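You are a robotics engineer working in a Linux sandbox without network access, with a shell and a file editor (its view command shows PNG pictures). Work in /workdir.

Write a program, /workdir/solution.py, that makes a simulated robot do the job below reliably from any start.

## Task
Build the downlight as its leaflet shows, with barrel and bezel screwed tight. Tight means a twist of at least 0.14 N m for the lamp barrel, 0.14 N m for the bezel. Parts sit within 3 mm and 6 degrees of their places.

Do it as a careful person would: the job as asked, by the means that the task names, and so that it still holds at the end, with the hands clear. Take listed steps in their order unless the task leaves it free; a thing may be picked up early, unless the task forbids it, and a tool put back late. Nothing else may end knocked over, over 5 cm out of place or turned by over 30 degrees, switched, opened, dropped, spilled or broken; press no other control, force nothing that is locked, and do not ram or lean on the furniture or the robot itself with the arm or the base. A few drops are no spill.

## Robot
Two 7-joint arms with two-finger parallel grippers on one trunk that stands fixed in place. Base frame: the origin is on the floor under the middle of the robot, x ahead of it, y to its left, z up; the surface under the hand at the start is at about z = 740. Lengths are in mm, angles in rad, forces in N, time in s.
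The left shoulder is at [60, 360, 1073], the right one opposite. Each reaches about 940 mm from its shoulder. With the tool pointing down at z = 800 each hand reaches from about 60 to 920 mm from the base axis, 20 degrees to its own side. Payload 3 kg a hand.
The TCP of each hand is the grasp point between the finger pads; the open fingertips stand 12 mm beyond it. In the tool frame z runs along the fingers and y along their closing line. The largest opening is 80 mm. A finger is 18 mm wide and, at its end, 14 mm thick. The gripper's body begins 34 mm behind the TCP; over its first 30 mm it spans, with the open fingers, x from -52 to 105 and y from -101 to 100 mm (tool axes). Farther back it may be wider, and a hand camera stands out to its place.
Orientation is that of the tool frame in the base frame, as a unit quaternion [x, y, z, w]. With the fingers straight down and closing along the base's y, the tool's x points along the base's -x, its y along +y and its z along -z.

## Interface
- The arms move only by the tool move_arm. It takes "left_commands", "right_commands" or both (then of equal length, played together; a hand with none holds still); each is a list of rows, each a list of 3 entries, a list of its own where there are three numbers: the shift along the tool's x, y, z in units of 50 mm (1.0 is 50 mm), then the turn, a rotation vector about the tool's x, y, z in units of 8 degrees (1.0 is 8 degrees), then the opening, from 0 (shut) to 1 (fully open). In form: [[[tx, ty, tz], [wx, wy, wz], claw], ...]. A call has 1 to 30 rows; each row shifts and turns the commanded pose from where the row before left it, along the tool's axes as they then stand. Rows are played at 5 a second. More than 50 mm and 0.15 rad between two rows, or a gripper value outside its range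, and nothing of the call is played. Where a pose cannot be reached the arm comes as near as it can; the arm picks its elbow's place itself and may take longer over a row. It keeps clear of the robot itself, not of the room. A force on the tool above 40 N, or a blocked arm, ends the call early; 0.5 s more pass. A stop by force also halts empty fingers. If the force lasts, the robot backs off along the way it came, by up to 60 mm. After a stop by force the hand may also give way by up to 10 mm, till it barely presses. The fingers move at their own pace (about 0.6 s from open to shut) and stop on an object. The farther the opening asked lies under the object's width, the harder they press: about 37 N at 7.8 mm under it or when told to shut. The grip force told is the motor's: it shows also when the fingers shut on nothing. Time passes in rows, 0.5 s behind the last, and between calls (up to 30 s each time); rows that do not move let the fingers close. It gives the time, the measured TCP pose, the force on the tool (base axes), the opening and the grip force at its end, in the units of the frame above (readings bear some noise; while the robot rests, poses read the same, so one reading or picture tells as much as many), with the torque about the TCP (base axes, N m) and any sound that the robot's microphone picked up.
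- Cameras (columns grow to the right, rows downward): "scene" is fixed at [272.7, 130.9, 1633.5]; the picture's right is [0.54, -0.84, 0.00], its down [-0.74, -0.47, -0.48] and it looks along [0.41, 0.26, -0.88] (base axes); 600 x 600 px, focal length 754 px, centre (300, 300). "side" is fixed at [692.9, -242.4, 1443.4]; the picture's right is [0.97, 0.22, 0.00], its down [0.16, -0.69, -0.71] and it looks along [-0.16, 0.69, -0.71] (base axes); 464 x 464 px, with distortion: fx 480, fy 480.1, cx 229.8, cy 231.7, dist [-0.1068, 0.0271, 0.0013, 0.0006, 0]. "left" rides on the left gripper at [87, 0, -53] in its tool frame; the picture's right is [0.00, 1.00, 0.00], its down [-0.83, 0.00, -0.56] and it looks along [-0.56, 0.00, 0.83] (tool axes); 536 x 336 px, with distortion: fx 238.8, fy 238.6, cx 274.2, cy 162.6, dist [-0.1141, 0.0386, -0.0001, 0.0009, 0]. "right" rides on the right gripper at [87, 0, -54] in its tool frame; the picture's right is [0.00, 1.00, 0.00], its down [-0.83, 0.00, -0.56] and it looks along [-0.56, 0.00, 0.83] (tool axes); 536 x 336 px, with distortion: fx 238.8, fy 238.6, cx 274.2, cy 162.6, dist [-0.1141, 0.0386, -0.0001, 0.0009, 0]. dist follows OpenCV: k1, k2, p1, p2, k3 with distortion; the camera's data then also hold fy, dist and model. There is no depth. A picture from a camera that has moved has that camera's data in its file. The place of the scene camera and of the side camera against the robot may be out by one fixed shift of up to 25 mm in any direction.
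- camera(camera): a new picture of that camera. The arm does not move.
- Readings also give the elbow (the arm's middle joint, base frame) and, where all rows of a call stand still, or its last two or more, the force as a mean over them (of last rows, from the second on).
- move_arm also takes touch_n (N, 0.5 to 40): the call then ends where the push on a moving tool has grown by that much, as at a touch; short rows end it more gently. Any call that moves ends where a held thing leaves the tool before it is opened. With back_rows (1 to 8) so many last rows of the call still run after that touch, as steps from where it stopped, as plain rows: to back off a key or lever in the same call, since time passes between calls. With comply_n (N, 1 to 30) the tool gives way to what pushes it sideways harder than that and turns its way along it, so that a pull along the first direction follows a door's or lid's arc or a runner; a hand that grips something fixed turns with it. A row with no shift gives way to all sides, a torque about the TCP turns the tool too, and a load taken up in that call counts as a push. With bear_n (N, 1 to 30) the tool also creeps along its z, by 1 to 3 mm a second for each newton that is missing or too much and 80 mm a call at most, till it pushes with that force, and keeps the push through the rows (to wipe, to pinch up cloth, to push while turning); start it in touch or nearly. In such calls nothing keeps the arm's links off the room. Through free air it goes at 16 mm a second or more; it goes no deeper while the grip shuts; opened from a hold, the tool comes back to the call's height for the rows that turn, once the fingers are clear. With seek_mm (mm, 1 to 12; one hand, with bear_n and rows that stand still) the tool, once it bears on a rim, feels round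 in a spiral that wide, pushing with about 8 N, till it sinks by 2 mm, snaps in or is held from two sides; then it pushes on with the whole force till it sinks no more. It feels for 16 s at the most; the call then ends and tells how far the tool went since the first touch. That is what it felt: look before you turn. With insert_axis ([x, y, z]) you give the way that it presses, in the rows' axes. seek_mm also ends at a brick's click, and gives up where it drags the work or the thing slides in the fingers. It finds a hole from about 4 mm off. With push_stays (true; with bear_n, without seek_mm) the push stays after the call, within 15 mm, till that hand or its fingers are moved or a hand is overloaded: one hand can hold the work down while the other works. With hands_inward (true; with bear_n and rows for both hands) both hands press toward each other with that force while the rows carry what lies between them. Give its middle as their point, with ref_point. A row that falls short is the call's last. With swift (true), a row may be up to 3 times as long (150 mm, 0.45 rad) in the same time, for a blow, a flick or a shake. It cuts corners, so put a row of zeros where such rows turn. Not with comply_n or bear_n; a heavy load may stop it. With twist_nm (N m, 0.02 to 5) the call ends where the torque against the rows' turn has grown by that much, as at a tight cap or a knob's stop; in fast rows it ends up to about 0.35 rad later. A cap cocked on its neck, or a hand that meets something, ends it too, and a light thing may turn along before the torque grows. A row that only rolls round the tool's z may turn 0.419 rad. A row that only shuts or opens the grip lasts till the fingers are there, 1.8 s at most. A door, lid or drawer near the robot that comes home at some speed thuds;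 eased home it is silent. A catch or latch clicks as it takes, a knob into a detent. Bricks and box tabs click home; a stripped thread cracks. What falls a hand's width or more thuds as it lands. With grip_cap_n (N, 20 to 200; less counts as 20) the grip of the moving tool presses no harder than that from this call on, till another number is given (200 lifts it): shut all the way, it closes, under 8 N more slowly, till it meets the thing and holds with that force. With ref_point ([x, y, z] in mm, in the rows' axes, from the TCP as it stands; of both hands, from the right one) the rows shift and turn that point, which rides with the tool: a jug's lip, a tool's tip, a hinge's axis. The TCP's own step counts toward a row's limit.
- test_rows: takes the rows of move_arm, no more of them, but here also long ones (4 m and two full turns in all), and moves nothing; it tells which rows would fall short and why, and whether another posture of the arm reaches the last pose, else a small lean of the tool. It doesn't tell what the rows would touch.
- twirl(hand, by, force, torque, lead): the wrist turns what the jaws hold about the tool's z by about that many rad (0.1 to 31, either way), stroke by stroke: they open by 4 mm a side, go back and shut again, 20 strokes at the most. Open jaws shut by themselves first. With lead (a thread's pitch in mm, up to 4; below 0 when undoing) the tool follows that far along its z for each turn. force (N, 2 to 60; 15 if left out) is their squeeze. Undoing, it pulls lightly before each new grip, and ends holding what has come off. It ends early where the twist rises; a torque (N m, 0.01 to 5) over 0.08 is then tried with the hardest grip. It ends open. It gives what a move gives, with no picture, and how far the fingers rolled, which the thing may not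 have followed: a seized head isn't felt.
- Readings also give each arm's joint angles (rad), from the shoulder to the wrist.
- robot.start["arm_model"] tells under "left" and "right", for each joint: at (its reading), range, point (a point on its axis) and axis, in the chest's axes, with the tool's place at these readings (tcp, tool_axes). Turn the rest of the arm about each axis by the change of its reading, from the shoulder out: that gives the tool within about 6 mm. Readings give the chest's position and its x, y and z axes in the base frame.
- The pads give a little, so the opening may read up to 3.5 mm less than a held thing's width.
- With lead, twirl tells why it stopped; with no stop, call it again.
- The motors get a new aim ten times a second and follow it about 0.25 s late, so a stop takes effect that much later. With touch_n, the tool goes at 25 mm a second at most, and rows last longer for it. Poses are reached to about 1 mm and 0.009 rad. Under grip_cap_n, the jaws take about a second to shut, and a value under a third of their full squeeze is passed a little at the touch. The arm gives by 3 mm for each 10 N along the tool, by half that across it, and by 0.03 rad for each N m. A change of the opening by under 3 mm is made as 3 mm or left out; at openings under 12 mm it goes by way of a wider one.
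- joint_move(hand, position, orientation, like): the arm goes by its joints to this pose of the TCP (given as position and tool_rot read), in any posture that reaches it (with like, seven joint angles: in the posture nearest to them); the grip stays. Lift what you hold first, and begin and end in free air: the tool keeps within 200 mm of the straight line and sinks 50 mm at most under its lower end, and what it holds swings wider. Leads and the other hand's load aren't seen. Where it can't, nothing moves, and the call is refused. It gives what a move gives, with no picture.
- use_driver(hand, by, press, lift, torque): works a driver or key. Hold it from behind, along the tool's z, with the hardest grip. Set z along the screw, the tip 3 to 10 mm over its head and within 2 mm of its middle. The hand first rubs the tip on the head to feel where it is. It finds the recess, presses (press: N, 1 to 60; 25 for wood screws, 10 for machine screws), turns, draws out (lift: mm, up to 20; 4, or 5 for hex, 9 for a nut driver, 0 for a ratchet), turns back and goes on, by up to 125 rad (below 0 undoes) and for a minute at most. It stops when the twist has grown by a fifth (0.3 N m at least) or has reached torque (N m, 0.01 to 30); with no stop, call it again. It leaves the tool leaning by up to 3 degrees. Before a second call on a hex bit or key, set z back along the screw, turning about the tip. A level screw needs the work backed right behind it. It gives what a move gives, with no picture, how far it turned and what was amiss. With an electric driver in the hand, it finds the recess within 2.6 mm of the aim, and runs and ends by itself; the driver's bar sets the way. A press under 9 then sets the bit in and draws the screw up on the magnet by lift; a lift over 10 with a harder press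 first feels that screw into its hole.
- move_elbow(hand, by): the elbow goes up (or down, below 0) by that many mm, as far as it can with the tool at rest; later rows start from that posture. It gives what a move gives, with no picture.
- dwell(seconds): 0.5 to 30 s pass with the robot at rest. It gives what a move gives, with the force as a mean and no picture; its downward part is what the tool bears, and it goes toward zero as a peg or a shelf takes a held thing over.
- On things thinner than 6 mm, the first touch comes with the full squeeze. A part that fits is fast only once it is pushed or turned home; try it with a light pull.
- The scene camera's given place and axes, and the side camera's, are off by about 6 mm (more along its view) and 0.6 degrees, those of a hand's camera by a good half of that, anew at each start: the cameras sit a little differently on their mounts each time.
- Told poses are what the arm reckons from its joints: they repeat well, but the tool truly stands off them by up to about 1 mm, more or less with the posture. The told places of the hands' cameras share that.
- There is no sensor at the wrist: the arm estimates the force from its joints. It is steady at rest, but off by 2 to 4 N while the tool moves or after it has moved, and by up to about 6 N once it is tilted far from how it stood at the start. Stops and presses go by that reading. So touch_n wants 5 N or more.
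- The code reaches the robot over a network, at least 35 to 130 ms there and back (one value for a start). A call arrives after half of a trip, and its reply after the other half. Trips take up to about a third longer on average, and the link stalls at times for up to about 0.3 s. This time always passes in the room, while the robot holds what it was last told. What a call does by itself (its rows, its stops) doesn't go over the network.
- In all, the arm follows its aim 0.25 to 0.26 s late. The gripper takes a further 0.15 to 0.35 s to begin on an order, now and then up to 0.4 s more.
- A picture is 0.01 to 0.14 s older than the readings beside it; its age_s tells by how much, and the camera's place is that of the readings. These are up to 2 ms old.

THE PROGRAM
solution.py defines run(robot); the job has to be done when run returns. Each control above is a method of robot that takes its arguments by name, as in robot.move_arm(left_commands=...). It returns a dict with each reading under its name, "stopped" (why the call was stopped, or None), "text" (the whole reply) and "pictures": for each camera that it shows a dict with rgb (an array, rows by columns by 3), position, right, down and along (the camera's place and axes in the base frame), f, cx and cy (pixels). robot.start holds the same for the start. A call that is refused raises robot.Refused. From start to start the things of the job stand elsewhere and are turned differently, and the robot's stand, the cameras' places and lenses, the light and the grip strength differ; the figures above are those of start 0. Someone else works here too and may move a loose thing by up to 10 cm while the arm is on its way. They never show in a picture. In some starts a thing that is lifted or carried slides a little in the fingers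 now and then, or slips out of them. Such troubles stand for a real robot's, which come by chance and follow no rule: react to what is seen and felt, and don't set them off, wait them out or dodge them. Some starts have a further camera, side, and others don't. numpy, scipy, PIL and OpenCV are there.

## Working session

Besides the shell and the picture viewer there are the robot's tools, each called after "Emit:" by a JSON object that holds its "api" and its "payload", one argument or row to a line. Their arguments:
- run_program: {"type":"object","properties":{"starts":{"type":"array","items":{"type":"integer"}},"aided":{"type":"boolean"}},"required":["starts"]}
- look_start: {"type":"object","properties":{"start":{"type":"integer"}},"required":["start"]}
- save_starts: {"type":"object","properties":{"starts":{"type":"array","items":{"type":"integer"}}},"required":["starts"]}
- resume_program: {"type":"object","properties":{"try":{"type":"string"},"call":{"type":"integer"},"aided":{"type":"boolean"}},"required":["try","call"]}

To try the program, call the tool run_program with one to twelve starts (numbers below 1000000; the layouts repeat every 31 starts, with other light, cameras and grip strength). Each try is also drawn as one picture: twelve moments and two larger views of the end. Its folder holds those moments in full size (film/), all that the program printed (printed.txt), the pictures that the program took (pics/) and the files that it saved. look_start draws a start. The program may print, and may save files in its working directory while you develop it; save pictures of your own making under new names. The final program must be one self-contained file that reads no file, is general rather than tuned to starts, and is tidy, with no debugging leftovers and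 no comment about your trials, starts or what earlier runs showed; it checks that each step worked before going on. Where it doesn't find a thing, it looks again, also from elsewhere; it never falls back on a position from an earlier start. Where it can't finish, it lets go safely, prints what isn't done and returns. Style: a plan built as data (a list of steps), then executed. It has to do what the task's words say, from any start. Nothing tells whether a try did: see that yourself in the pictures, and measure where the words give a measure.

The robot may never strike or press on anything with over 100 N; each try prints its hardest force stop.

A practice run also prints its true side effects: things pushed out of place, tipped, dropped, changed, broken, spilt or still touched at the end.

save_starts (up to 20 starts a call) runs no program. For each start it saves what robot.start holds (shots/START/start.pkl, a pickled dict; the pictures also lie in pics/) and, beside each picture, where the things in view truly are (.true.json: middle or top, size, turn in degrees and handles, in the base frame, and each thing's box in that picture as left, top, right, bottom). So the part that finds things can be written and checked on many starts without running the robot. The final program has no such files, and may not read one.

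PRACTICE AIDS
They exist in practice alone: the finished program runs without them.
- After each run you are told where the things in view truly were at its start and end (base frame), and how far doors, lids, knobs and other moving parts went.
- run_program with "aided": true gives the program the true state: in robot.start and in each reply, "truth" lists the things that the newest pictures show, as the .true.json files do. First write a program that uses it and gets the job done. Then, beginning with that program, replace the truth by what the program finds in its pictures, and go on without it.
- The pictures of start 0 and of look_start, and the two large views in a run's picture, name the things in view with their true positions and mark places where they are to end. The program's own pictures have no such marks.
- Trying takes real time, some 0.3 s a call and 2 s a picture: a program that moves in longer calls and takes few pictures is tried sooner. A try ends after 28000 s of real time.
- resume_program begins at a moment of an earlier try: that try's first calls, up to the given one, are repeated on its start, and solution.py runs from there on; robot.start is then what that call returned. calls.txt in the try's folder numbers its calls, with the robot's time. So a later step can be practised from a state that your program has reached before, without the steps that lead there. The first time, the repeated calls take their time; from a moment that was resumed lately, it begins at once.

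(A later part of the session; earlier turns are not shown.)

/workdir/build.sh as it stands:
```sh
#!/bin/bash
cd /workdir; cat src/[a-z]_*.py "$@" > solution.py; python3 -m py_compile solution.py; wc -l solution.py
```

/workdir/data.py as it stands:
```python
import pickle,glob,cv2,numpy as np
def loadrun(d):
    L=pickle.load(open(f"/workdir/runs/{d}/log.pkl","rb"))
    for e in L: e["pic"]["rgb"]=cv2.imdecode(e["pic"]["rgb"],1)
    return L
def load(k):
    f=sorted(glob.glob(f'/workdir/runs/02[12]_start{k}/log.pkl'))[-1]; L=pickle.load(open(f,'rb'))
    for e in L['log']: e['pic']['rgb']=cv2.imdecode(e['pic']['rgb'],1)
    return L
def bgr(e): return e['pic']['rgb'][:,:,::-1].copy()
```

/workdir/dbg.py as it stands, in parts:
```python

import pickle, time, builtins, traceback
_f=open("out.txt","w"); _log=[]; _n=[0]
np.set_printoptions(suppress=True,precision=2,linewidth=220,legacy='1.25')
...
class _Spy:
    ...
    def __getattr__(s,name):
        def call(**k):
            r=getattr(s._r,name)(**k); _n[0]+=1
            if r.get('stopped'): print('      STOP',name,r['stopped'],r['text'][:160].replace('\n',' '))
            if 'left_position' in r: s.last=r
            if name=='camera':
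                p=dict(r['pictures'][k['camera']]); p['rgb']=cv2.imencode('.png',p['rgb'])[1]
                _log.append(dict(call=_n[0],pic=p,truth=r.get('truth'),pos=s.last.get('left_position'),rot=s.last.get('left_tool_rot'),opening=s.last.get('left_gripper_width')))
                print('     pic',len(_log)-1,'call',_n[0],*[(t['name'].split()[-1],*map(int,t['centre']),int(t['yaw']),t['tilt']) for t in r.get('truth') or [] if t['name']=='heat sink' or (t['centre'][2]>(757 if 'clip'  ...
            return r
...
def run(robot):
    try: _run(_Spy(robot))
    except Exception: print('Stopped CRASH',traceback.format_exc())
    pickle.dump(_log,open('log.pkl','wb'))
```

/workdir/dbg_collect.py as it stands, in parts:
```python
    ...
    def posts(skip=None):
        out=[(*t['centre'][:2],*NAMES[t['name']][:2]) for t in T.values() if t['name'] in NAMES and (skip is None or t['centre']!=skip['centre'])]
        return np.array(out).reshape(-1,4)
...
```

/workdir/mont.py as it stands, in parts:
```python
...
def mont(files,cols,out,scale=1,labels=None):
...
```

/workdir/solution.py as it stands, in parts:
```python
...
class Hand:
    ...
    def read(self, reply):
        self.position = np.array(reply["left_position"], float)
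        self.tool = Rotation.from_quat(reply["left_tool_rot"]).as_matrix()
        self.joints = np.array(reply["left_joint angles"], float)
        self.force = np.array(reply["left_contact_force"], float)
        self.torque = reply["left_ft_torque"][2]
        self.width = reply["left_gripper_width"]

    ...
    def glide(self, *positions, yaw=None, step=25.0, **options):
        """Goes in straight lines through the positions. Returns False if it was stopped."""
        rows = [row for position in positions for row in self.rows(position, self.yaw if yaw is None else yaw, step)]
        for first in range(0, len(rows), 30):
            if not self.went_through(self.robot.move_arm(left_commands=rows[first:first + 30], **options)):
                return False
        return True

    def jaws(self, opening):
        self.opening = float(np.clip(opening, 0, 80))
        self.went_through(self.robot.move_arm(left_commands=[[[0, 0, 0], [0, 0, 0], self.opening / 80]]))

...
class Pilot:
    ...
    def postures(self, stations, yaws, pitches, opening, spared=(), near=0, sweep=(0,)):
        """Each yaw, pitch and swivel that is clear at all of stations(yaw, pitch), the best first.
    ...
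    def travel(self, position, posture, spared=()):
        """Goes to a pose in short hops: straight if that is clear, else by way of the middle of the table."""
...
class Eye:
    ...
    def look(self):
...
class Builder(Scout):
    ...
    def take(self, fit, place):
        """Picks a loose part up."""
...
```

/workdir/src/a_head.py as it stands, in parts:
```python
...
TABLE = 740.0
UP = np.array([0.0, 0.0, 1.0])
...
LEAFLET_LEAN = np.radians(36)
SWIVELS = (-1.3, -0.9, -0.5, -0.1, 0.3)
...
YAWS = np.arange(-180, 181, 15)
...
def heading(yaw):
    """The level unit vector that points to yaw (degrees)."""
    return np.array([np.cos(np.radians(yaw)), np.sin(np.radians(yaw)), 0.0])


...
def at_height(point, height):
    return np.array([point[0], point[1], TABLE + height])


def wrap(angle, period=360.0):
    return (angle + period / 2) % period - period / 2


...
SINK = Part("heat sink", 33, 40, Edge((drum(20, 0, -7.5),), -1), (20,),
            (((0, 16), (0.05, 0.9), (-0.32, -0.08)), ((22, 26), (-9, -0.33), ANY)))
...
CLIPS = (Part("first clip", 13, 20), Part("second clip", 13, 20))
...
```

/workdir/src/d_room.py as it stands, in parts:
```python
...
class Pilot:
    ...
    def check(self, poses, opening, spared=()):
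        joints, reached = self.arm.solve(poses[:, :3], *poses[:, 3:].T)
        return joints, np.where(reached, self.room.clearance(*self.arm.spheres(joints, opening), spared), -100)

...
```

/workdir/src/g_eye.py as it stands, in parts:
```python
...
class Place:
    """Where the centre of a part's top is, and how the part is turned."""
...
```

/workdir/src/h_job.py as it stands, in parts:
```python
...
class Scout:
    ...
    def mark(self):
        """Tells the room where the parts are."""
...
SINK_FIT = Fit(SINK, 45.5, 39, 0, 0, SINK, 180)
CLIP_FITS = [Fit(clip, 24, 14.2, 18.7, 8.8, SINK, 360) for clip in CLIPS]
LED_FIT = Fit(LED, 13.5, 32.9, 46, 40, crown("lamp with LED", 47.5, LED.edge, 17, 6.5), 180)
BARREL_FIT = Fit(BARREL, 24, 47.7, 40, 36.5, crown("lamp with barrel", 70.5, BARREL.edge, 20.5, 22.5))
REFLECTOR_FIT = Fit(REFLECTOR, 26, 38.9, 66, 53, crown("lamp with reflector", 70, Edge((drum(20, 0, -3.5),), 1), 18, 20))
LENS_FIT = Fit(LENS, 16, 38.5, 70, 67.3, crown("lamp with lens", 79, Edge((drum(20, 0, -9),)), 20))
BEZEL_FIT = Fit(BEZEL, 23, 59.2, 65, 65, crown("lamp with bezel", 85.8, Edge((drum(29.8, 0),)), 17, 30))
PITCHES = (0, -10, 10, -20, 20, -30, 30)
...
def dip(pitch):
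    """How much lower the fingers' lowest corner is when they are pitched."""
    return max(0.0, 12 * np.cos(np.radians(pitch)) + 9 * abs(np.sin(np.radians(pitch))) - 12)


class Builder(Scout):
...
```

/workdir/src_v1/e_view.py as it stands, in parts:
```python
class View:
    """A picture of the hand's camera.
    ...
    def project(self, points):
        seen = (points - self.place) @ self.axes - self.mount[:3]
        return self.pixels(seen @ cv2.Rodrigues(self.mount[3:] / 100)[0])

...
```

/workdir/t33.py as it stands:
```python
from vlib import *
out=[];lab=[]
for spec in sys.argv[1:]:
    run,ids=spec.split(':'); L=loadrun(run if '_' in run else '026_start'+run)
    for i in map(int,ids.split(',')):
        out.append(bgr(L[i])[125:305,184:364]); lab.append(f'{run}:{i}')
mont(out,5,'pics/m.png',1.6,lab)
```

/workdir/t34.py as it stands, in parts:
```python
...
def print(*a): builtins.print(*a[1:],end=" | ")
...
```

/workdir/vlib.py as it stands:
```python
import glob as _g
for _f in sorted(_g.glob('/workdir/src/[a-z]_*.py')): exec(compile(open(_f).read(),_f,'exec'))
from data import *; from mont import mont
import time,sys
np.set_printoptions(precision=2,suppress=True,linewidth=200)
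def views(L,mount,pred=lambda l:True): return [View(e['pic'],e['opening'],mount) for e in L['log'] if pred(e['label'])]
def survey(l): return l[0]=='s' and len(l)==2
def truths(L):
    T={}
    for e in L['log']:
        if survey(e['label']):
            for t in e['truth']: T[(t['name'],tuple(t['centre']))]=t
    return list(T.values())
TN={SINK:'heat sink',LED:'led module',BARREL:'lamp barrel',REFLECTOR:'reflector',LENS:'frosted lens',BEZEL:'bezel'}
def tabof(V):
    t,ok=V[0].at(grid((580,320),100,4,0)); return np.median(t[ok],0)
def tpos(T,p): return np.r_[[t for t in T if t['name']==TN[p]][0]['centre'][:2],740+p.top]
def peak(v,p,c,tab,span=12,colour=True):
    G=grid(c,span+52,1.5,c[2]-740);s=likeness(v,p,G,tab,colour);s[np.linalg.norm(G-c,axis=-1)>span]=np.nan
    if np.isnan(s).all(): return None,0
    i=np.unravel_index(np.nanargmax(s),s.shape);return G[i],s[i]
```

```bash
cd /workdir; cat > sm2.sh <<'E'
#!/bin/bash
# short summary of a run
echo "#### $1"
grep -v '^     sight\|search\|^       \|^survey\|^     pic\|seen\|paddle\|yaw [-0-9.]*$\|grip\|  lamp\|moved\|turned\|^==' runs/$1/out.txt | sed 's/Place(top=array//; s/  */ /g' | awk '/^ feel/{printf "{%s,%s:%s}", $2,$3,$4; next} /^ slide/{ if ($2>0.9||$2<-0.9||$3<0.3) printf "<s%s %s>", $2,$3; next} /^stroke/{printf "%s ", $2; next} /^put/{printf "put "; next} /^take/{printf "\n%s ", $0; next} /^tighten/{printf "T%s:%s/%s ", $2,$3,$5; next} /^screw/{printf "\n%s ", $0; next} {print substr($0,1,170)}'; echo
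E
chmod +x sm2.sh; for k in 3 4 7 8 9 10 11 12; do ./sm2.sh 027_start$k; done
```

```text
#### 027_start3
room 592.0 833.2426075268818 376.0
mount heat sink [ 2.17 0.01 1.2 -0.49 -0.21 -0.31] [-0.74 0.26 -0.06] 6 [0.21 0.15 0.08 0.25 0.08 0.14]
site [15.0, 15.0, 14.0, -6.0, -7.0, -19.0] [503.24 342. 780. ] 90 19.629827537076576
Stopped: the heat sink is out of reach. Not done: give the heat sink room.

#### 027_start4
room 692.0 708.0 280.0
mount heat sink [ 2.86 -0.88 0.73 0.38 -0.07 0.38] [-0.52 0.31 -0.45] 6 [0.15 0.26 0.16 0.24 0.04 0.1 ]
site [-36.0, -36.0, -36.0, -36.0, -36.0, -36.0] [398. 232. 780.] 90 18.818032707554483

take heat sink [-15. -10. -0.5] 
take first clip [-90. 0. -0.5] put {0.0,0.0:1.6}
take second clip [90. 0. -0.5] put <s1.4 0.57><s1.2 1.1>{0.0,0.0:2.0}
take LED module [75. 10. -0.5] put <s1.0 0.52><s1.0 0.5>{0.0,0.0:6.5}{-0.9,0.0:6.7}<s1.0 0.54>{0.9,0.0:0.3}
take barrel [-30. 0. -0.5] put {0.0,0.0:-0.4}
screw [60. 0. -0.5] 69.4 68.7 68.4 67.9 67.4 67.0 66.5 66.2 66.1 65.7 65.5 65.6 T25:0.253/39 
take reflector [ 0. 0. -0.5] put {0.0,0.0:-1.4}
take lens [ 0. 0. -0.5] put {0.0,0.0:-0.3}
take bezel [ 0. 0. -0.5]  STOP move_arm stopped in row 4 (left hand): the held thing left the tool; the commanded pose is now the measured one time_s: 549.7 left_position: [424.1, 390.7, 859.7] l
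LOST the bezel slips out of the fingers

take bezel [15. 0. -0.5] put {0.0,0.0:-1.0}
screw [60. 0. -0.5] 84.6 84.0 83.7 83.1 82.5 82.1 82.0 81.6 81.2 81.1 80.8 80.9 80.8 T25:0.203/0 
#### 027_start7
room 548.0 873.8464854111405 428.0
mount heat sink [-4.93 1.53 2.24 -0.56 1.47 0.48] [ 0.04 0.73 -0.68] 6 [0.27 0.37 0.14 0.51 0.33 0.1 ]
site [24.0, 8.0, 24.0, 12.0, 24.0, 24.0] [513.85 78. 780. ] 90 19.930800816338852

take first clip [68. 0. -0.5] put {0.0,0.0:10.4}{-0.9,0.0:9.4}{0.9,0.0:0.1}
take second clip [68. 10. -0.5] put <s-1.2 0.85><s-1.2 0.84>{0.0,0.0:11.2}<s-1.2 0.86>{-0.9,0.0:11.3}<s-1.2 0.86>{0.9,0.0:11.8}<s-1.2 0.86>{-1.8,0.0:11.2}<s-1.2 0.85>{1.8,0.0:11.0}<s-1.2 0.85>{0.0,-0.9:11.3}<s-1.2 0.86>{0.0,0.9:11.1}<s-1.8 0.42>{-0.9,-0.9:1.5}
take LED module [-45. 0. -0.5] put {0.0,0.0:-0.7}
take barrel [ 0. 0. -0.5] put <s2.6 0.46><s2.6 0.47>{0.0,0.0:0.2}
screw [60. 0. -0.5] 69.7 69.0 68.5 68.2 67.6 67.1 66.6 66.6 66.4 66.0 65.9 65.7 T25:0.143/39 T28:0.187/49 
take reflector [ 0. 0. -0.5] put {0.0,0.0:0.7}
take lens [-45. 0. -0.5]  STOP move_arm stopped in row 5 (left hand): the held thing left the tool; the commanded pose is now the measured one time_s: 547.4 left_position: [774.3, 253.2, 875.7] l
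LOST the lens slips out of the fingers

take lens [-30. 0. -0.5] put {0.0,0.0:-0.4}
take bezel [60. 0. -0.5] put {0.0,0.0:-0.4}
screw [60. 0. -0.5] 84.8 84.2 83.9 83.3 82.8 82.1 82.2 81.6 81.2 81.1 80.8 80.7 80.8 T25:0.155/38 T28:0.33/47 
#### 027_start8
room 544.0 673.9333333333334 228.0
mount heat sink [-0.48 2.27 -6.46 0.55 0.31 0.28] [-0.74 0.31 -0.5 ] 6 [0.16 0.17 0.04 0.06 0.05 0.05]
site [-22.0, -22.0, -22.0, -22.0, -22.0, -22.0] [413.93 4. 780. ] 90 15.73180339263152

take heat sink [-75. 10. -0.5]  STOP move_arm stopped in row 1 (left hand): the force on the tool changed by as much as was asked; the commanded pose now lies on the row's line, as far along as the too

take first clip [-75. 0. -0.5] put <s1.0 0.85>{0.0,0.0:-4.4}{-0.9,0.0:-5.7}{0.9,0.0:-5.9}{-1.8,0.0:-6.0}{1.8,0.0:-6.1}{0.0,-0.9:-5.6}{0.0,0.9:-5.8}{-0.9,-0.9:-5.9}{-0.9,0.9:-5.2}{0.9,-0.9:-4.2}{0.9,0.9:-5.6}{-2.7,0.0:-5.7}{2.7,0.0:-5.8}{-1.8,-0.9:-6.6}{-1.8,0.9:-5.6}{1.8,-0.9:-6.3}{1.8,0.9:-4.3}{-2.7,-0.9:-5.5}{-2.7,0.9:-6.0}Stopped: the first clip does not go on. Not done: put the first clip in.

#### 027_start9
room 596.0 816.0 380.0
mount heat sink [ 2.16 0.88 -1.03 -0.25 0.03 0.32] [ 0.49 -0.77 0.15] 6 [0.]
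LOST the heat sink is not where it was
mount heat sink [ 1.84 0.27 -0.9 -0.36 0.08 0.43] [ 0.49 -0.78 -0.56] 6 [0.18 0.57 0.07 0.22 0.11 0.3 ]
site [2.0, -13.0, 2.0, -6.0, 2.0, 2.0] [686. 286. 780.] 90 19.545501998510012

take first clip [-78. 0. -0.5] put {0.0,0.0:9.5}{-0.9,0.0:10.5}{0.9,0.0:-0.0}Stopped: the second clip is out of reach. Not done: put the second clip in.

#### 027_start10
room 544.0 763.1193853427897 332.0
mount heat sink [-2.16 -1.01 -0.7 -0.32 0.51 0.54] [ 0.45 0.54 -0.26] 6 [0.63 0.2 0.33 0.1 0.54 0.17]
site [55.0, 48.0, 60.0, 60.0, 60.0, 60.0] [493.12 54. 780. ] 90 19.87761835488206

take first clip [80. 0. -0.5] put <s12.6 0.45><s12.2 0.38>{0.0,0.0:-3.6}
take second clip [79. 0. -0.5] put <s3.2 0.73><s-0.8 0.28>{0.0,0.0:0.5}
take LED module [ 0. 0. -0.5] put {0.0,0.0:-0.4}
take barrel [90. 20. -0.5]  travel gap 12.7 None [625.26 499.99 913. 90. 20. -0.5 ]
put {0.0,0.0:-0.2}
screw [60. 0. -0.5] 69.5 69.1 68.4 68.0 67.4 67.1 66.6 66.2 65.9 66.1 65.6 65.7  STOP move_arm stopped in row 1 (left hand): the force on the tool passed its limit at 40 N (the readings are from after the stop); the commanded pose is now the measured
T25:0.382/3 
take reflector [ 0. 0. -0.5] put {0.0,0.0:-0.1}
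take lens [75. 0. -0.5] put <s-0.0 0.24>{0.0,0.0:0.0}
take bezel [ 0. 0. -0.5] put {0.0,0.0:-0.6}
screw [60. 0. -0.5] 84.8 84.2 83.7 83.3 82.9 82.6 82.0 81.6 81.3 81.1 80.8 80.8 80.6 80.8 80.7 T25:0.375/36 
#### 027_start11
room 544.0 719.1904761904763 328.0
mount heat sink [ 1.66 -1.14 -1.43 0.02 0.95 0.28] [0.13 1.02 0.1 ] 6 [0.17 0.11 0.13 0.1 0.13 0.1 ]
site [28.0, 28.0, 28.0, 28.0, 28.0, 28.0] [529.19 64. 780. ] 90 19.916572593231116

take first clip [64. 0. -0.5] put {0.0,0.0:0.3}
take second clip [64. 30. -0.9] put <s-1.4 21.94><s-1.4 8.02>{0.0,0.0:11.8}{-0.9,0.0:-0.4}
take LED module [90. 0. -0.5] put {0.0,0.0:-0.2}
take barrel [ 0. 0. -0.5] LOST the barrel slips out of the fingers

take barrel [ 0. 0. -0.5] LOST the barrel is not where it was

take barrel [ 0. 0. -0.5] put {0.0,0.0:-0.1}
screw [45. 0. -0.5] 69.8 69.5 68.8 68.3 67.7 67.2 66.8 66.3 66.2 65.9 65.7 65.8 T25:0.179/40 T28:0.238/49 
take reflector [15. 0. -0.5] put {0.0,0.0:-1.3}
take lens [ 0. 0. -0.5] put {0.0,0.0:-0.1}
take bezel [ 0. 0. -0.5] put {0.0,0.0:-0.5}
screw [60. 0. -0.5] 85.0 84.2 83.8 83.4 82.8 82.5 81.9 81.5 81.2 81.1 81.0 80.7 T25:0.179/36 T28:0.305/0 
#### 027_start12
room 544.0 862.75 428.0
mount heat sink [-1.03 -0.77 0.3 -0.16 0.77 0.57] [-0.13 0.69 -0.22] 6 [0.14 0.12 0.31 0.14 0.21 0.18]
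site [-6.0, 10.0, -15.0, 12.0, 8.0, 17.0] [572.75 164. 780. ] 90 19.34672370465051

take heat sink [-60. 0. -0.5] 
take first clip [-88. 0. -0.5] put {0.0,0.0:11.0}{-0.9,0.0:9.9}{0.9,0.0:9.9}{-1.8,0.0:9.9}{1.8,0.0:0.6}
take second clip [-86. 0. -0.5] put <s-1.6 0.82><s-1.4 0.81>{0.0,0.0:1.4}
take LED module [-30. 0. -0.5] put {0.0,0.0:-0.2}
take barrel [ 0. 0. -0.5] put {0.0,0.0:-0.1}
screw [60. 0. -0.5] 69.1 68.8 68.0 67.5 67.2 66.3 66.2 66.2 65.7 65.7 65.4 65.0 65.0 T25:0.305/38 
take reflector [45. 0. -0.5] put {0.0,0.0:-2.3}
take lens [15. 0. -0.5] put {0.0,0.0:-0.3}
take bezel [ 0. 0. -0.5] put {0.0,0.0:-0.6}
screw [60. 0. -0.5] 84.1 83.5 83.1 82.7 82.1 82.1 81.5 81.5 81.3 81.0 80.8 80.4 80.3 80.2 80.1 80.1 T25:0.274/39 
```

```bash
cd /workdir && cat > lay.py <<'E'
from vlib import *
import json,glob,pickle
class Fake:
    def __init__(s,st): s.start=st
def layout(k):
    st=pickle.load(open(f'shots/{k}/start.pkl','rb')); T={}
    for f in glob.glob(f'shots/{k}/pics/*.true.json'):
        d=json.load(open(f)); d=d if isinstance(d,list) else d.get('things',d)
        for t in d: T[(t['name'],tuple(t['centre']))]=t
    T=list(T.values()); g=lambda n:[t for t in T if t['name']==n]
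    b=Builder(Fake(st)); room=b.room
    plug=[t for t in T if 'plug' in t['name']]
    if not plug or not g('downlight leaflet'): return None,T
    p=plug[0]; dx=p['centre'][0]-{'blue':0,'red':52,'green':104,'yellow':156}[p['name'].split()[0]]
    room.wall=p['centre'][1]+568; room.front=dx-58
    lf=g('downlight leaflet')[0]; n=heading(lf['yaw']-90); foot=np.array(lf['centre'])+96.5*n
    slant=-n[1]/n[0]; offset=foot[0]-slant*foot[1]; room.back=offset+slant*(room.wall-285)
    leaflet=np.r_[np.array([-1,slant])/np.hypot(1,slant)*np.cos(LEAFLET_LEAN),np.sin(LEAFLET_LEAN)]
    room.planes=np.array([[0,-1,0,room.wall],[*leaflet,-leaflet@[offset,0,TABLE]]])
    room.posts['clutter']=np.array([(x,y,11,100) for x in np.arange(dx+265,dx+350,12) for y in np.arange(room.wall-680,room.wall-535,12)])
    for part,n in TN.items():
        if g(n): b.places[part]=Place(at_height(g(n)[0]['centre'],part.top),g(n)[0]['yaw'])
    if SINK in b.places: b.lamp=b.places.pop(SINK)
    for c,t in zip(CLIPS,g('spring clip')):
        b.places[c]=Place(at_height(t['centre']+9.3*heading(t['yaw']),20),t['yaw'])
        room.posts['holder']=np.array([(*(b.places[c].top-k*heading(t['yaw']))[:2],26,16) for k in range(5,90,21)])
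    b.mark(); return b,T
if __name__=='__main__':
  for k in range(31):
    b,T=layout(k)
    if b is None: print(k,'no data'); continue
    s=''
    for fit in (*CLIP_FITS,LED_FIT,BARREL_FIT,REFLECTOR_FIT,LENS_FIT,BEZEL_FIT,SINK_FIT):
        part=fit.part; pl=b.lamp if part is SINK else b.places.get(part)
        if pl is None: s+='    ?'; continue
        yaws=wrap(pl.yaw,180)+np.array([-180,0,180]) if part in CLIPS else YAWS
        O=np.array(list(product(yaws,PITCHES,SWIVELS)))
        P=np.array([[*st,*o] for o in O for st in (pl.top+(105+1.7*max(o[1],0))*UP,at_height(pl.top,fit.grip+dip(o[1])))])
        gap=b.pilot.check(P,min(80,fit.width+18),(part,'holder') if part in CLIPS else ('lamp',) if part is SINK else (part,))[1].reshape(len(O),-1).min(1)
        s+=f'{gap.max():5.0f}'
    print(k,s,round(b.room.wall),round(b.room.back),b.room.front)
E
python3 lay.py; grep -n "passed its limit" -B14 -A6 runs/027_start10/out.txt | cut -c1-120
```

```text
0 no data
1 no data
2 no data
3 no data
4 no data
5 no data
6 no data
7 no data
8 no data
9 no data
10 no data
11    54   13   36   52   55   27   61   87 546 719 330.0
12 no data
13 no data
14 no data
15    32    5   26   36   51   48   93   76 546 723 330.0
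16 no data
17    27    7   53   28   47   23   39   56 546 841 430.0
18 no data
19     2   -1   66   73   49   26   84   69 546 768 330.0
20 no data
21 no data
22 no data
23 no data
24 no data
25 no data
26 no data
27 no data
28 no data
29 no data
30 no data
396-   turned 6.1
397-       0 3.3 [-0.36 -0.41 -0.5 ] [ 0.9 -0.8  8.5] 0.01
398-       0 4.4 [-0.26 -0.41 -0.5 ] [ 0.4 -0.3 11.3] 0.01
399-       30 4.6 [-0.16 -0.11 -0.5 ] [-0.7  0.3 10.4] -0.06
400-       30 5.1 [ 0.44 -0.31 -0.2 ] [-1.   0.7 13.9] -0.06
401-stroke 65.7 -0.06
402-     pic 63 call 357 ('sink', 499, 60, 763, 2, 0) ('module', 499, 59, 784, -179, 0) ('clip', 545, 61, 762, 2, 4) ('c
403-     sight lamp with barrel 0.84 (0.98, array([498.72,  59.35, 805.7 ]))
404-   moved [ 1.86 -0.96  0.  ]
405-   turned 41.6
406-       0 7.5 [-0.42  0.15 -0.4 ] [-3.1  0.1 17.8] 0.13
407-       0 10.3 [-0.42  0.25 -0.4 ] [-3.9 -0.5 24.4] 0.12
408-       5 11.0 [-0.42  0.15 -0.5 ] [-1.8  0.1 24.7] 0.26
409-       5 11.7 [-0.32  0.15 -0.5 ] [-4.8  1.7 25.2] 0.24
410:      STOP move_arm stopped in row 1 (left hand): the force on the tool passed its limit at 40 N (the readings are f
411-     pic 64 call 378 ('sink', 499, 60, 763, -1, 0) ('module', 499, 59, 784, 178, 0) ('clip', 545, 58, 762, -1, 4) ('
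412-     sight lamp with barrel 0.82 (1.0, array([499.31,  59.03, 805.8 ]))
413-   moved [ 0.59 -0.32  0.  ]
414-   turned 3.3
415-tighten 25 0.382 -0.132 3 65.8
416-== put the reflector in
```

```bash
cd /workdir && python3 - <<'E'
from data import *
import re
for run,name in (('026_start3','heat sink'),('027_start4','bezel'),('027_start7','frosted lens'),('027_start11','lamp barrel')):
    L=loadrun(run); last=None; print(run)
    for i,e in enumerate(L):
        for t in e['truth']:
            if t['name']==name:
                s=(tuple(t['centre']),t['yaw'],t['tilt'])
                if s!=last and (t['centre'][2]<765 or last[0][2]<765): print('  ',i,e['call'],s,np.round(e['pos']),e['opening'])
                last=s
E
grep -n "take barrel" -A9 runs/027_start11/out.txt | cut -c1-150 | grep -v "pic" | head -30; sed -n '/^take first/,/^== put the second/p' runs/027_start10/out.txt | cut -c1-140 | grep -v sight | tail -n 28
```

```text
026_start3
   0 4 ((501.0, 361.0, 763.0), 11.0, 0) [ 602.  300. 1046.] 80.0
   17 56 ((509.0, 362.0, 763.0), 7.0, 0) [741. 373. 955.] 79.8
   26 87 ((503.0, 392.0, 864.0), 90.0, 0) [502. 392. 886.] 38.8
   27 97 ((505.0, 393.0, 763.0), 90.0, 0) [548. 392. 880.] 50.8
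   53 305 ((504.0, 394.0, 763.0), 87.0, 0) [506. 394. 804.] 33.0
027_start4
   0 4 ((424.0, 391.0, 750.0), -156.0, 0) [ 602.  300. 1047.] 80.0
   87 494 ((424.0, 392.0, 751.0), -156.0, 0) [424. 391. 763.] 59.0
   88 501 ((424.0, 383.0, 750.0), -157.0, 0) [617. 473. 955.] 80.0
   94 522 ((424.0, 383.0, 751.0), -157.0, 0) [425. 384. 763.] 58.9
   95 526 ((435.0, 245.0, 907.0), -157.0, 0) [436. 245. 919.] 58.9
027_start7
   0 4 ((774.0, 253.0, 746.0), -5.0, 0) [ 602.  301. 1047.] 80.0
   86 527 ((763.0, 236.0, 746.0), 0.0, 0) [782. 330. 955.] 80.0
   92 550 ((763.0, 235.0, 746.0), 0.0, 0) [763. 237. 756.] 38.2
   93 555 ((544.0, 63.0, 900.0), 0.0, 0) [545.  64. 910.] 38.2
027_start11
   0 4 ((488.0, 291.0, 757.0), -27.0, 0) [ 602.  299. 1047.] 80.0
   47 195 ((488.0, 291.0, 757.0), -31.0, 0) [628. 325. 955.] 80.0
   52 212 ((456.0, 226.0, 757.0), -31.0, 0) [488. 290. 820.] 66.0
   60 243 ((576.0, 61.0, 881.0), -30.0, 0) [576.  61. 887.] 47.2
245:take barrel [ 0.   0.  -0.5]
247-     sight barrel 0.84 (1.0, array([488.12, 289.7 , 774.  ]))
248-   seen [0.48 0.05 0.  ]
250-     sight barrel 0.81 (0.99, array([488.08, 289.85, 774.  ]))
251-   seen [-0.04  0.15  0.  ]
252-   grip [ 0.02  0.65 24.1 ] 47.5
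254-LOST the barrel slips out of the fingers
--
280:take barrel [ 0.   0.  -0.5]
282-     sight barrel 0.82 (1.0, array([488.02, 289.77, 774.  ]))
283-   seen [ 0.09 -0.06  0.  ]
285-     sight barrel -0.0 None
286-LOST the barrel is not where it was
--
312:take barrel [ 0.   0.  -0.5]
314-     sight barrel 0.82 (1.0, array([455.7 , 225.67, 774.  ]))
315-   seen [-0.24  0.09  0.  ]
317-     sight barrel 0.79 (1.0, array([456.37, 225.77, 774.  ]))
318-   seen [0.67 0.1  0.  ]
319-   grip [-0.47  0.03 23.6 ] 47.2
put first clip 0 [-124.72    0.     -0.5 ] [  0.27  -0.   -24.1 ] Place(top=array([497.21,  58.27, 780.  ]), yaw=55.284019230103546)
     pic 21 call 66 ('sink', 497, 58, 763, 55, 0) ('clip', 524, 97, 798, 55, 0)
    slide 12.6 0.45 0.48
       -2.2 [-0.11 -0.13  2.7 ] [1.3 0.8 3.3]
       -1.0 [-0.21 -0.03  1.6 ] [0.7 1.1 3.2]
       0.2 [-0.21 -0.03  0.5 ] [0.4 0.  2.6]
       1.4 [-0.01  0.17 -0.3 ] [ 0.4 -0.2  2.6]
       2.6 [ 0.09 -0.33 -1.8 ] [ 0.6 -0.9  2.2]
       3.8 [ 0.19 -0.03 -2.8 ] [1.3 0.2 2.2]
       5.0 [ 0.19 -0.03 -4.2 ] [0.6 0.5 1.9]
       6.2 [ 0.29 -0.03 -5.6 ] [0.4 0.9 1.6]
       7.4 [ 0.09  0.07 -6.6 ] [0.4 0.1 1.4]
       8.6 [ 0.19  0.07 -8.  ] [ 0.1 -0.1  1.9]
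       9.8 [ 0.19 -0.33 -9.2 ] [0.5 0.2 1.6]
       11.0 [  0.19  -0.03 -10.  ] [0.8 0.  1.5]
       12.2 [  0.09  -0.23 -11.7 ] [0.7 1.2 0.7]
       13.4 [  0.19  -0.23 -12.5 ] [0.5 1.4 0.6]
       14.6 [ -0.11  -0.33 -13.6 ] [0.3 0.6 1.4]
       15.8 [  0.19  -0.33 -14.6 ] [-0.5  0.5  1.7]
     pic 22 call 85 ('sink', 497, 59, 763, 55, 0) ('clip', 524, 97, 772, 56, 0)
    slide 12.2 0.38 0.56
   feel 0.0 0.0 -3.6 short
     pic 23 call 90 ('sink', 497, 59, 763, 55, 0) ('clip', 524, 97, 762, 55, 4)
     pic 24 call 92 ('sink', 497, 59, 763, 55, 0) ('clip', 524, 97, 762, 55, 4)
   lamp [497.24  58.37 779.44] [ 0.03  0.11 -0.56]
   yaw 55.1
   paddle 0 [ 0.24 -0.3  -1.56]
== put the second clip in
```

```bash
cd /workdir && grep -n "slide" -B1 runs/027_start{10,11,12,7,4}/out.txt | grep -o "start[0-9]*/out.txt-[0-9]*-     pic [0-9]*\|slide.*" | sed 's/.out.txt-[0-9]*-  *//' | paste - - | awk '$3<42' | tr '\n' ';' | cut -c1-1500; python3 t33.py 027_start10:18,21,22,27,30,31 027_start11:27,30,31,32 027_start12:20,23,33,36 027_start7:29,32,33,40,27,28
```

```text
(no output)
```

View /workdir/pics/m.png

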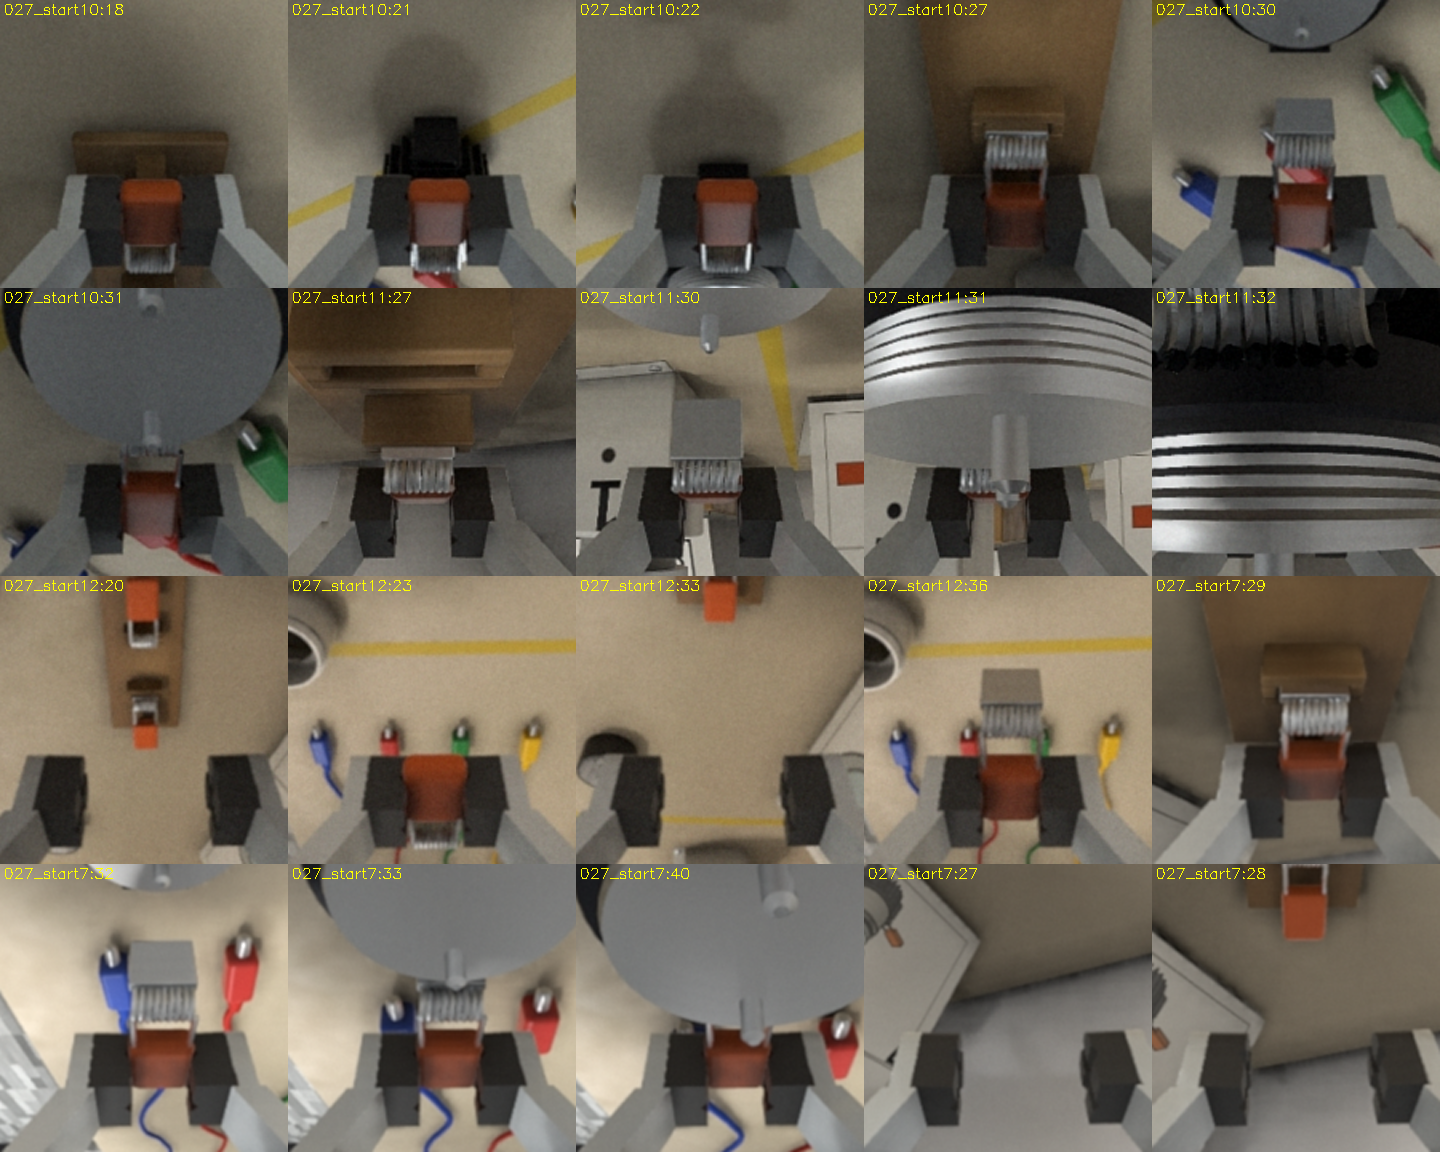

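```bash
cd /workdir && python3 - <<'E'
s=open('dbg.py').read()
s=s.replace("            if 'left_position' in r: s.last=r\n","            if 'left_position' in r: s.last=r\n            _calls.append((name,k,{a:b for a,b in r.items() if a not in('pictures','truth','text')}))\n")
s=s.replace("_log=[];","_log=[]; _calls=[];").replace("    pickle.dump(_log,open('log.pkl','wb'))","    pickle.dump(_log,open('log.pkl','wb')); pickle.dump(({a:b for a,b in robot.start.items() if a!='pictures'},_calls),open('calls.pkl','wb'))")
open('dbg.py','w').write(s)
E
cat > replay.py <<'E'
# replays a run offline with its own solution.py (or the present src with fresh=True); returns the namespace
import pickle,sys,os,builtins,numpy as np
from data import loadrun
class End(Exception): pass
class Fake:
    class Refused(Exception): pass
    def __init__(s,run,upto):
        s.start,s.calls=pickle.load(open(f'/workdir/runs/{run}/calls.pkl','rb')); s.pics=iter(loadrun(run)); s.n=0; s.upto=upto
    def __getattr__(s,name):
        def call(**k):
            if s.n>=min(len(s.calls),s.upto) or s.calls[s.n][0]!=name: raise End(f'call {s.n} {name}')
            r=dict(s.calls[s.n][2],text=''); s.n+=1
            if name=='camera': s.entry=next(s.pics); r['pictures']={k['camera']:s.entry['pic']}
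            return r
        return call
def replay(run,upto=1e9,fresh=False,quiet=True):
    import glob
    src=''.join(open(f).read() for f in sorted(glob.glob('/workdir/src/[a-z]_*.py'))) if fresh else open(f'/workdir/runs/{run}/solution.py').read().split('\nimport pickle, time')[0]
    N={'__name__':'__main__'}; exec(compile(src,'sol','exec'),N)
    if quiet: N['print']=lambda *a:None
    b=N['Builder'](Fake(run,upto)); N['Builder_']=N['Builder']; N['Builder']=lambda r:b
    try: N['run'](b.hand.robot)
    except End as e: builtins.print('end',e)
    N['b']=b; np.set_printoptions(precision=2,suppress=True,linewidth=200); return N
E
cat > exp_drop.py <<'E'


def _drop(self, k):
    hand = self.hand
    fit = CLIP_FITS[k]
    top = self.places[fit.part].top.copy()
    self.placings = lambda *a: True
    try:
        self.take(fit, self.places[fit.part])
        if k: hand.glide(hand.aim + [-60, -40, -30])
        top = hand.position.copy()
        hand.hold = None
        hand.jaws(60)
    except Lost as e:
        print("LOST", e)
    hand.jaws(80)
    top = at_height(top, 10)
    for yaw in (-70, 0, 70):
        def stations(yaw, _):
            return [top + 110 * UP + 35 * heading(yaw)]
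        for posture in self.pilot.postures(stations, yaw + YAWS[9:16], [0, -15], 80, near=yaw)[:1]:
            self.pilot.travel(stations(*posture[:2])[0], posture)
            self.eye.look()
            print("DROP", k, [(t['centre'], t['yaw'], t['tilt'], t['foot_top_z']) for t in _log[-1]['truth'] if 'spring' in t['name']])


PLAN = PLAN[:2] + [("a", _drop, 0), ("b", _drop, 1)]
E
./build.sh exp_drop.py dbg.py
```

```text
1266 solution.py
```

Emit:
{"api": "run_program", "payload": {
  "starts": [3,4,5,7,8],
  "aided": true
}}

```text
start 3: the program ran to its end; ended at 107 s after 82 calls; force stops 0; side effects: none; picture: runs/028_start3/film.png
truly, at the start (base frame, mm): heat sink middle [501.0, 361.0, 763.0], turned 11.0 degrees; led module middle [420.0, 363.0, 744.0], turned 168.0 degrees; spring clip middle [597.0, 288.0, 754.0], turned -87.0 degrees; spring clip middle [593.0, 365.0, 754.0], turned 93.0 degrees; reflector middle [450.0, 197.0, 750.0], turned -122.0 degrees; frosted lens middle [470.0, 515.0, 746.0], turned 8.0 degrees; lamp barrel middle [602.0, 479.0, 757.0], turned 57.0 degrees; bezel middle [698.0, 318.0, 750.0], turned -75.0 degrees; green plug middle [542.0, 28.0, 746.0], turned 90.0 degrees; red plug middle [490.0, 28.0, 746.0], turned 90.0 degrees; yellow plug middle [594.0, 28.0, 746.0], turned 90.0 degrees; blue plug middle [438.0, 28.0, 746.0], turned 90.0 degrees; clip holder middle [595.0, 326.0, 748.0], turned -87.0 degrees
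truly, at the end (base frame, mm): heat sink middle [501.0, 361.0, 763.0], turned 11.0 degrees; led module middle [420.0, 363.0, 744.0], turned 168.0 degrees; spring clip middle [527.0, 301.0, 749.0], turned 87.0 degrees; spring clip middle [613.0, 396.0, 744.0], turned 130.0 degrees; reflector middle [450.0, 197.0, 750.0], turned -122.0 degrees; frosted lens middle [470.0, 515.0, 746.0], turned 8.0 degrees; lamp barrel middle [602.0, 479.0, 757.0], turned 57.0 degrees; bezel middle [698.0, 318.0, 750.0], turned -75.0 degrees; clip holder middle [596.0, 327.0, 748.0], turned -87.0 degrees; green plug middle [542.0, 28.0, 746.0], turned 90.0 degrees; yellow plug middle [594.0, 28.0, 746.0], turned 90.0 degrees; red plug middle [490.0, 28.0, 746.0], turned 90.0 degrees; blue plug middle [438.0, 28.0, 746.0], turned 90.0 degrees; downlight leaflet middle [926.0, 334.0, 873.0], turned -74.0 degrees; brown mailer left inner wall middle [543.0, -527.0, 741.0], turned to 0.0 degrees (shut 90.0, open 0.0); brown mailer left wall top middle [543.0, -564.0, 741.0], turned to 0.0 degrees (shut 90.0, open 0.0)
truly, parts that move: brown mailer left inner wall turns from 90 (shut) to 0 (open) degrees: 0 at the start, 0 to 0 on the way, 0 at the end; brown mailer left wall top turns from 90 (shut) to 0 (open) degrees: 0 at the start, 0 to 0 on the way, 0 at the end

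start 4: the program ran to its end; ended at 104 s after 81 calls; force stops 0; side effects: none; picture: runs/028_start4/film.png
truly, at the start (base frame, mm): heat sink middle [341.0, 242.0, 763.0], turned 131.0 degrees; led module middle [527.0, 623.0, 744.0], turned 165.0 degrees; spring clip middle [537.0, 477.0, 754.0], turned -90.0 degrees; spring clip middle [537.0, 554.0, 754.0], turned 90.0 degrees; reflector middle [402.0, 557.0, 750.0], turned 74.0 degrees; frosted lens middle [619.0, 511.0, 746.0], turned 30.0 degrees; lamp barrel middle [587.0, 282.0, 757.0], turned -70.0 degrees; bezel middle [424.0, 391.0, 750.0], turned -156.0 degrees; red plug middle [390.0, 128.0, 746.0], turned 90.0 degrees; green plug middle [442.0, 128.0, 746.0], turned 90.0 degrees; blue plug middle [338.0, 128.0, 746.0], turned 90.0 degrees; yellow plug middle [494.0, 128.0, 746.0], turned 90.0 degrees; clip holder middle [537.0, 516.0, 748.0], turned -90.0 degrees
truly, at the end (base frame, mm): heat sink middle [341.0, 242.0, 763.0], turned 131.0 degrees; led module middle [527.0, 623.0, 744.0], turned 165.0 degrees; spring clip middle [536.0, 477.0, 754.0], turned -90.0 degrees; spring clip middle [468.0, 463.0, 749.0], turned -132.0 degrees; reflector middle [402.0, 557.0, 750.0], turned 74.0 degrees; frosted lens middle [619.0, 511.0, 746.0], turned 30.0 degrees; lamp barrel middle [587.0, 282.0, 757.0], turned -70.0 degrees; bezel middle [424.0, 391.0, 750.0], turned -156.0 degrees; clip holder middle [537.0, 516.0, 748.0], turned -90.0 degrees; downlight leaflet middle [803.0, 432.0, 873.0], turned -90.0 degrees; socket lid middle [622.0, -405.0, 794.0], turned to -0.0 degrees (shut 0.0, open 115.0); brown mailer left inner wall middle [443.0, -427.0, 741.0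], turned to 0.0 degrees (shut 90.0, open 0.0); brown mailer left wall top middle [443.0, -464.0, 741.0], turned to 0.0 degrees (shut 90.0, open 0.0); red sample socket middle [618.0, -405.0, 768.0], turned -90.0 degrees; brown mailer left outer wall middle [443.0, -502.0, 741.0], turned to -0.0 degrees (shut 90.0, open 0.0); brown mailer left back ear middle [530.0, -516.0, 741.0], turned to 0.0 degrees (shut 90.0, open 0.0)
truly, parts that move: socket lid turns from 0 (shut) to 115 (open) degrees: -0 at the start, -0 to -0 on the way, -0 at the end; brown mailer left inner wall turns from 90 (shut) to 0 (open) degrees: 0 at the start, 0 to 0 on the way, 0 at the end; brown mailer left wall top turns from 90 (shut) to 0 (open) degrees: 0 at the start, 0 to 0 on the way, 0 at the end; brown mailer left outer wall turns from 90 (shut) to 0 (open) degrees: -0 at the start, -0 to -0 on the way, -0 at the end; brown mailer left back ear turns from 90 (shut) to 0 (open) degrees: 0 at the start, 0 to 0 on the way, 0 at the end

start 5: the program ran to its end; ended at 92 s after 74 calls; force stops 0; side effects: none; picture: runs/028_start5/film.png
truly, at the start (base frame, mm): heat sink middle [718.0, 216.0, 763.0], turned 11.0 degrees; led module middle [795.0, 222.0, 744.0], turned 16.0 degrees; spring clip middle [666.0, 288.0, 754.0], turned -103.0 degrees; spring clip middle [683.0, 362.0, 754.0], turned 77.0 degrees; reflector middle [549.0, 185.0, 750.0], turned -49.0 degrees; frosted lens middle [522.0, 345.0, 746.0], turned -11.0 degrees; lamp barrel middle [674.0, 138.0, 757.0], turned -15.0 degrees; bezel middle [768.0, 128.0, 750.0], turned 106.0 degrees; blue plug middle [538.0, -22.0, 746.0], turned 90.0 degrees; clip holder middle [675.0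, 325.0, 748.0], turned -103.0 degrees; red plug middle [590.0, -22.0, 746.0], turned 90.0 degrees; green plug middle [642.0, -22.0, 746.0], turned 90.0 degrees
truly, at the end (base frame, mm): heat sink middle [718.0, 216.0, 763.0], turned 11.0 degrees; led module middle [795.0, 222.0, 744.0], turned 16.0 degrees; spring clip middle [685.0, 249.0, 749.0], turned -116.0 degrees; spring clip middle [603.0, 285.0, 749.0], turned 37.0 degrees; reflector middle [549.0, 185.0, 750.0], turned -49.0 degrees; frosted lens middle [522.0, 345.0, 746.0], turned -11.0 degrees; lamp barrel middle [674.0, 138.0, 757.0], turned -15.0 degrees; bezel middle [768.0, 128.0, 750.0], turned 106.0 degrees; clip holder middle [675.0, 325.0, 748.0], turned -103.0 degrees; downlight leaflet middle [1001.0, 243.0, 873.0], turned -96.0 degrees; green plug middle [642.0, -22.0, 746.0], turned 90.0 degrees; red plug middle [590.0, -22.0, 746.0], turned 90.0 degrees; yellow plug middle [694.0, -22.0, 746.0], turned 90.0 degrees; blue plug middle [538.0, -22.0, 746.0], turned 90.0 degrees

start 7: the program ran to its end; ended at 113 s after 85 calls; force stops 0; side effects: none; picture: runs/028_start7/film.png
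truly, at the start (base frame, mm): heat sink middle [511.0, 74.0, 763.0], turned 85.0 degrees; led module middle [783.0, 183.0, 744.0], turned 84.0 degrees; spring clip middle [746.0, 324.0, 754.0], turned -112.0 degrees; spring clip middle [775.0, 394.0, 754.0], turned 68.0 degrees; reflector middle [583.0, 156.0, 750.0], turned 93.0 degrees; frosted lens middle [774.0, 253.0, 746.0], turned -5.0 degrees; lamp barrel middle [616.0, 301.0, 757.0], turned -152.0 degrees; bezel middle [528.0, 442.0, 750.0], turned -101.0 degrees; blue plug middle [488.0, -22.0, 746.0], turned 90.0 degrees; red plug middle [540.0, -22.0, 746.0], turned 90.0 degrees; green plug middle [592.0, -22.0, 746.0], turned 90.0 degrees; yellow plug middle [644.0, -22.0, 746.0], turned 90.0 degrees
truly, at the end (base frame, mm): heat sink middle [511.0, 74.0, 763.0], turned 85.0 degrees; led module middle [783.0, 183.0, 744.0], turned 84.0 degrees; spring clip middle [745.0, 324.0, 754.0], turned -115.0 degrees; spring clip middle [701.0, 315.0, 749.0], turned -47.0 degrees; reflector middle [583.0, 156.0, 750.0], turned 93.0 degrees; frosted lens middle [774.0, 253.0, 746.0], turned -5.0 degrees; lamp barrel middle [616.0, 301.0, 757.0], turned -152.0 degrees; bezel middle [528.0, 442.0, 750.0], turned -101.0 degrees; clip holder middle [760.0, 359.0, 748.0], turned -112.0 degrees; downlight leaflet middle [963.0, 292.0, 873.0], turned -80.0 degrees; yellow plug middle [644.0, -22.0, 746.0], turned 90.0 degrees

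start 8: the program ran to its end; ended at 105 s after 82 calls; force stops 0; side effects: none; picture: runs/028_start8/film.png
truly, at the start (base frame, mm): heat sink middle [607.0, 96.0, 763.0], turned 169.0 degrees; led module middle [486.0, 74.0, 744.0], turned -103.0 degrees; spring clip middle [521.0, 318.0, 754.0], turned -75.0 degrees; spring clip middle [501.0, 392.0, 754.0], turned 105.0 degrees; reflector middle [529.0, 205.0, 750.0], turned -109.0 degrees; frosted lens middle [302.0, 66.0, 746.0], turned -66.0 degrees; lamp barrel middle [298.0, 309.0, 757.0], turned 128.0 degrees; bezel middle [399.0, 140.0, 750.0], turned -167.0 degrees; yellow plug middle [444.0, -22.0, 746.0], turned 90.0 degrees; green plug middle [392.0, -22.0, 746.0], turned 90.0 degrees; red plug middle [340.0, -22.0, 746.0], turned 90.0 degrees; blue plug middle [288.0, -22.0, 746.0], turned 90.0 degrees; clip holder middle [511.0, 355.0, 748.0], turned -75.0 degrees; wiring chart middle [807.0, -215.0, 933.0], turned -90.0 degrees
truly, at the end (base frame, mm): heat sink middle [607.0, 96.0, 763.0], turned 169.0 degrees; led module middle [486.0, 74.0, 744.0], turned -103.0 degrees; spring clip middle [423.0, 373.0, 747.0], turned 114.0 degrees; spring clip middle [501.0, 392.0, 754.0], turned 105.0 degrees; reflector middle [529.0, 205.0, 750.0], turned -109.0 degrees; frosted lens middle [302.0, 66.0, 746.0], turned -66.0 degrees; lamp barrel middle [298.0, 309.0, 757.0], turned 128.0 degrees; bezel middle [399.0, 140.0, 750.0], turned -167.0 degrees; clip holder middle [511.0, 355.0, 748.0], turned -75.0 degrees; downlight leaflet middle [770.0, 287.0, 873.0], turned -86.0 degrees; yellow plug middle [444.0, -22.0, 746.0], turned 90.0 degrees; green plug middle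 [392.0, -22.0, 746.0], turned 90.0 degrees; red plug middle [340.0, -22.0, 746.0], turned 90.0 degrees; blue plug middle [288.0, -22.0, 746.0], turned 90.0 degrees; socket lid middle [572.0, -555.0, 794.0], turned to -0.0 degrees (shut 0.0, open 115.0); red sample socket middle [568.0, -555.0, 768.0], turned -90.0 degrees
truly, parts that move: socket lid turns from 0 (shut) to 115 (open) degrees: -0 at the start, -0 to -0 on the way, -0 at the end
```

```bash
cd /workdir && cat > t35.py <<'E'
from vlib import *
out=[];lab=[]
for run in sys.argv[1:]:
    L=loadrun(run); seen={}
    print(run,[l.strip()[:80] for l in open(f'runs/{run}/out.txt') if 'LOST' in l or 'STOP' in l])
    for i,e in enumerate(L):
        if i<12 or e['opening']<70: continue
        v=View(e['pic'],80,np.zeros(6))
        for t in e['truth']:
            if t['name']=='spring clip' and (t['tilt']>2) :
                c=np.array(t['centre']); key=tuple(c); px=v.project(c)
                if 45<px[0]<490 and 45<px[1]<290 and v.clear[int(px[1]),int(px[0])] and seen.get(key,0)<2:
                    if key not in seen: print('  ',i,c,t['yaw'],t['tilt'],t['foot_top_z'])
                    seen[key]=seen.get(key,0)+1
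                    u,w=px.astype(int); out.append(bgr(e)[w-45:w+45,u-45:u+45]); lab.append(f"{run[-2:]}:{i} t{t['tilt']}")
mont(out,5,'pics/m.png',3,lab)
E
python3 t35.py 028_start{3,4,5,7,8}
```

```text
028_start3 []
   15 [613. 396. 744.] 130.0 16 [729.0, 758.0]
   22 [527. 301. 749.] 87.0 180 [740.0, 758.0]
028_start4 []
   21 [468. 463. 749.] -132.0 180 [740.0, 758.0]
028_start5 []
   13 [685. 249. 749.] -116.0 180 [740.0, 758.0]
   19 [603. 285. 749.] 37.0 180 [740.0, 758.0]
028_start7 []
   21 [701. 315. 749.] -47.0 180 [740.0, 758.0]
028_start8 []
   23 [423. 373. 747.] 114.0 90 [740.0, 755.0]
```

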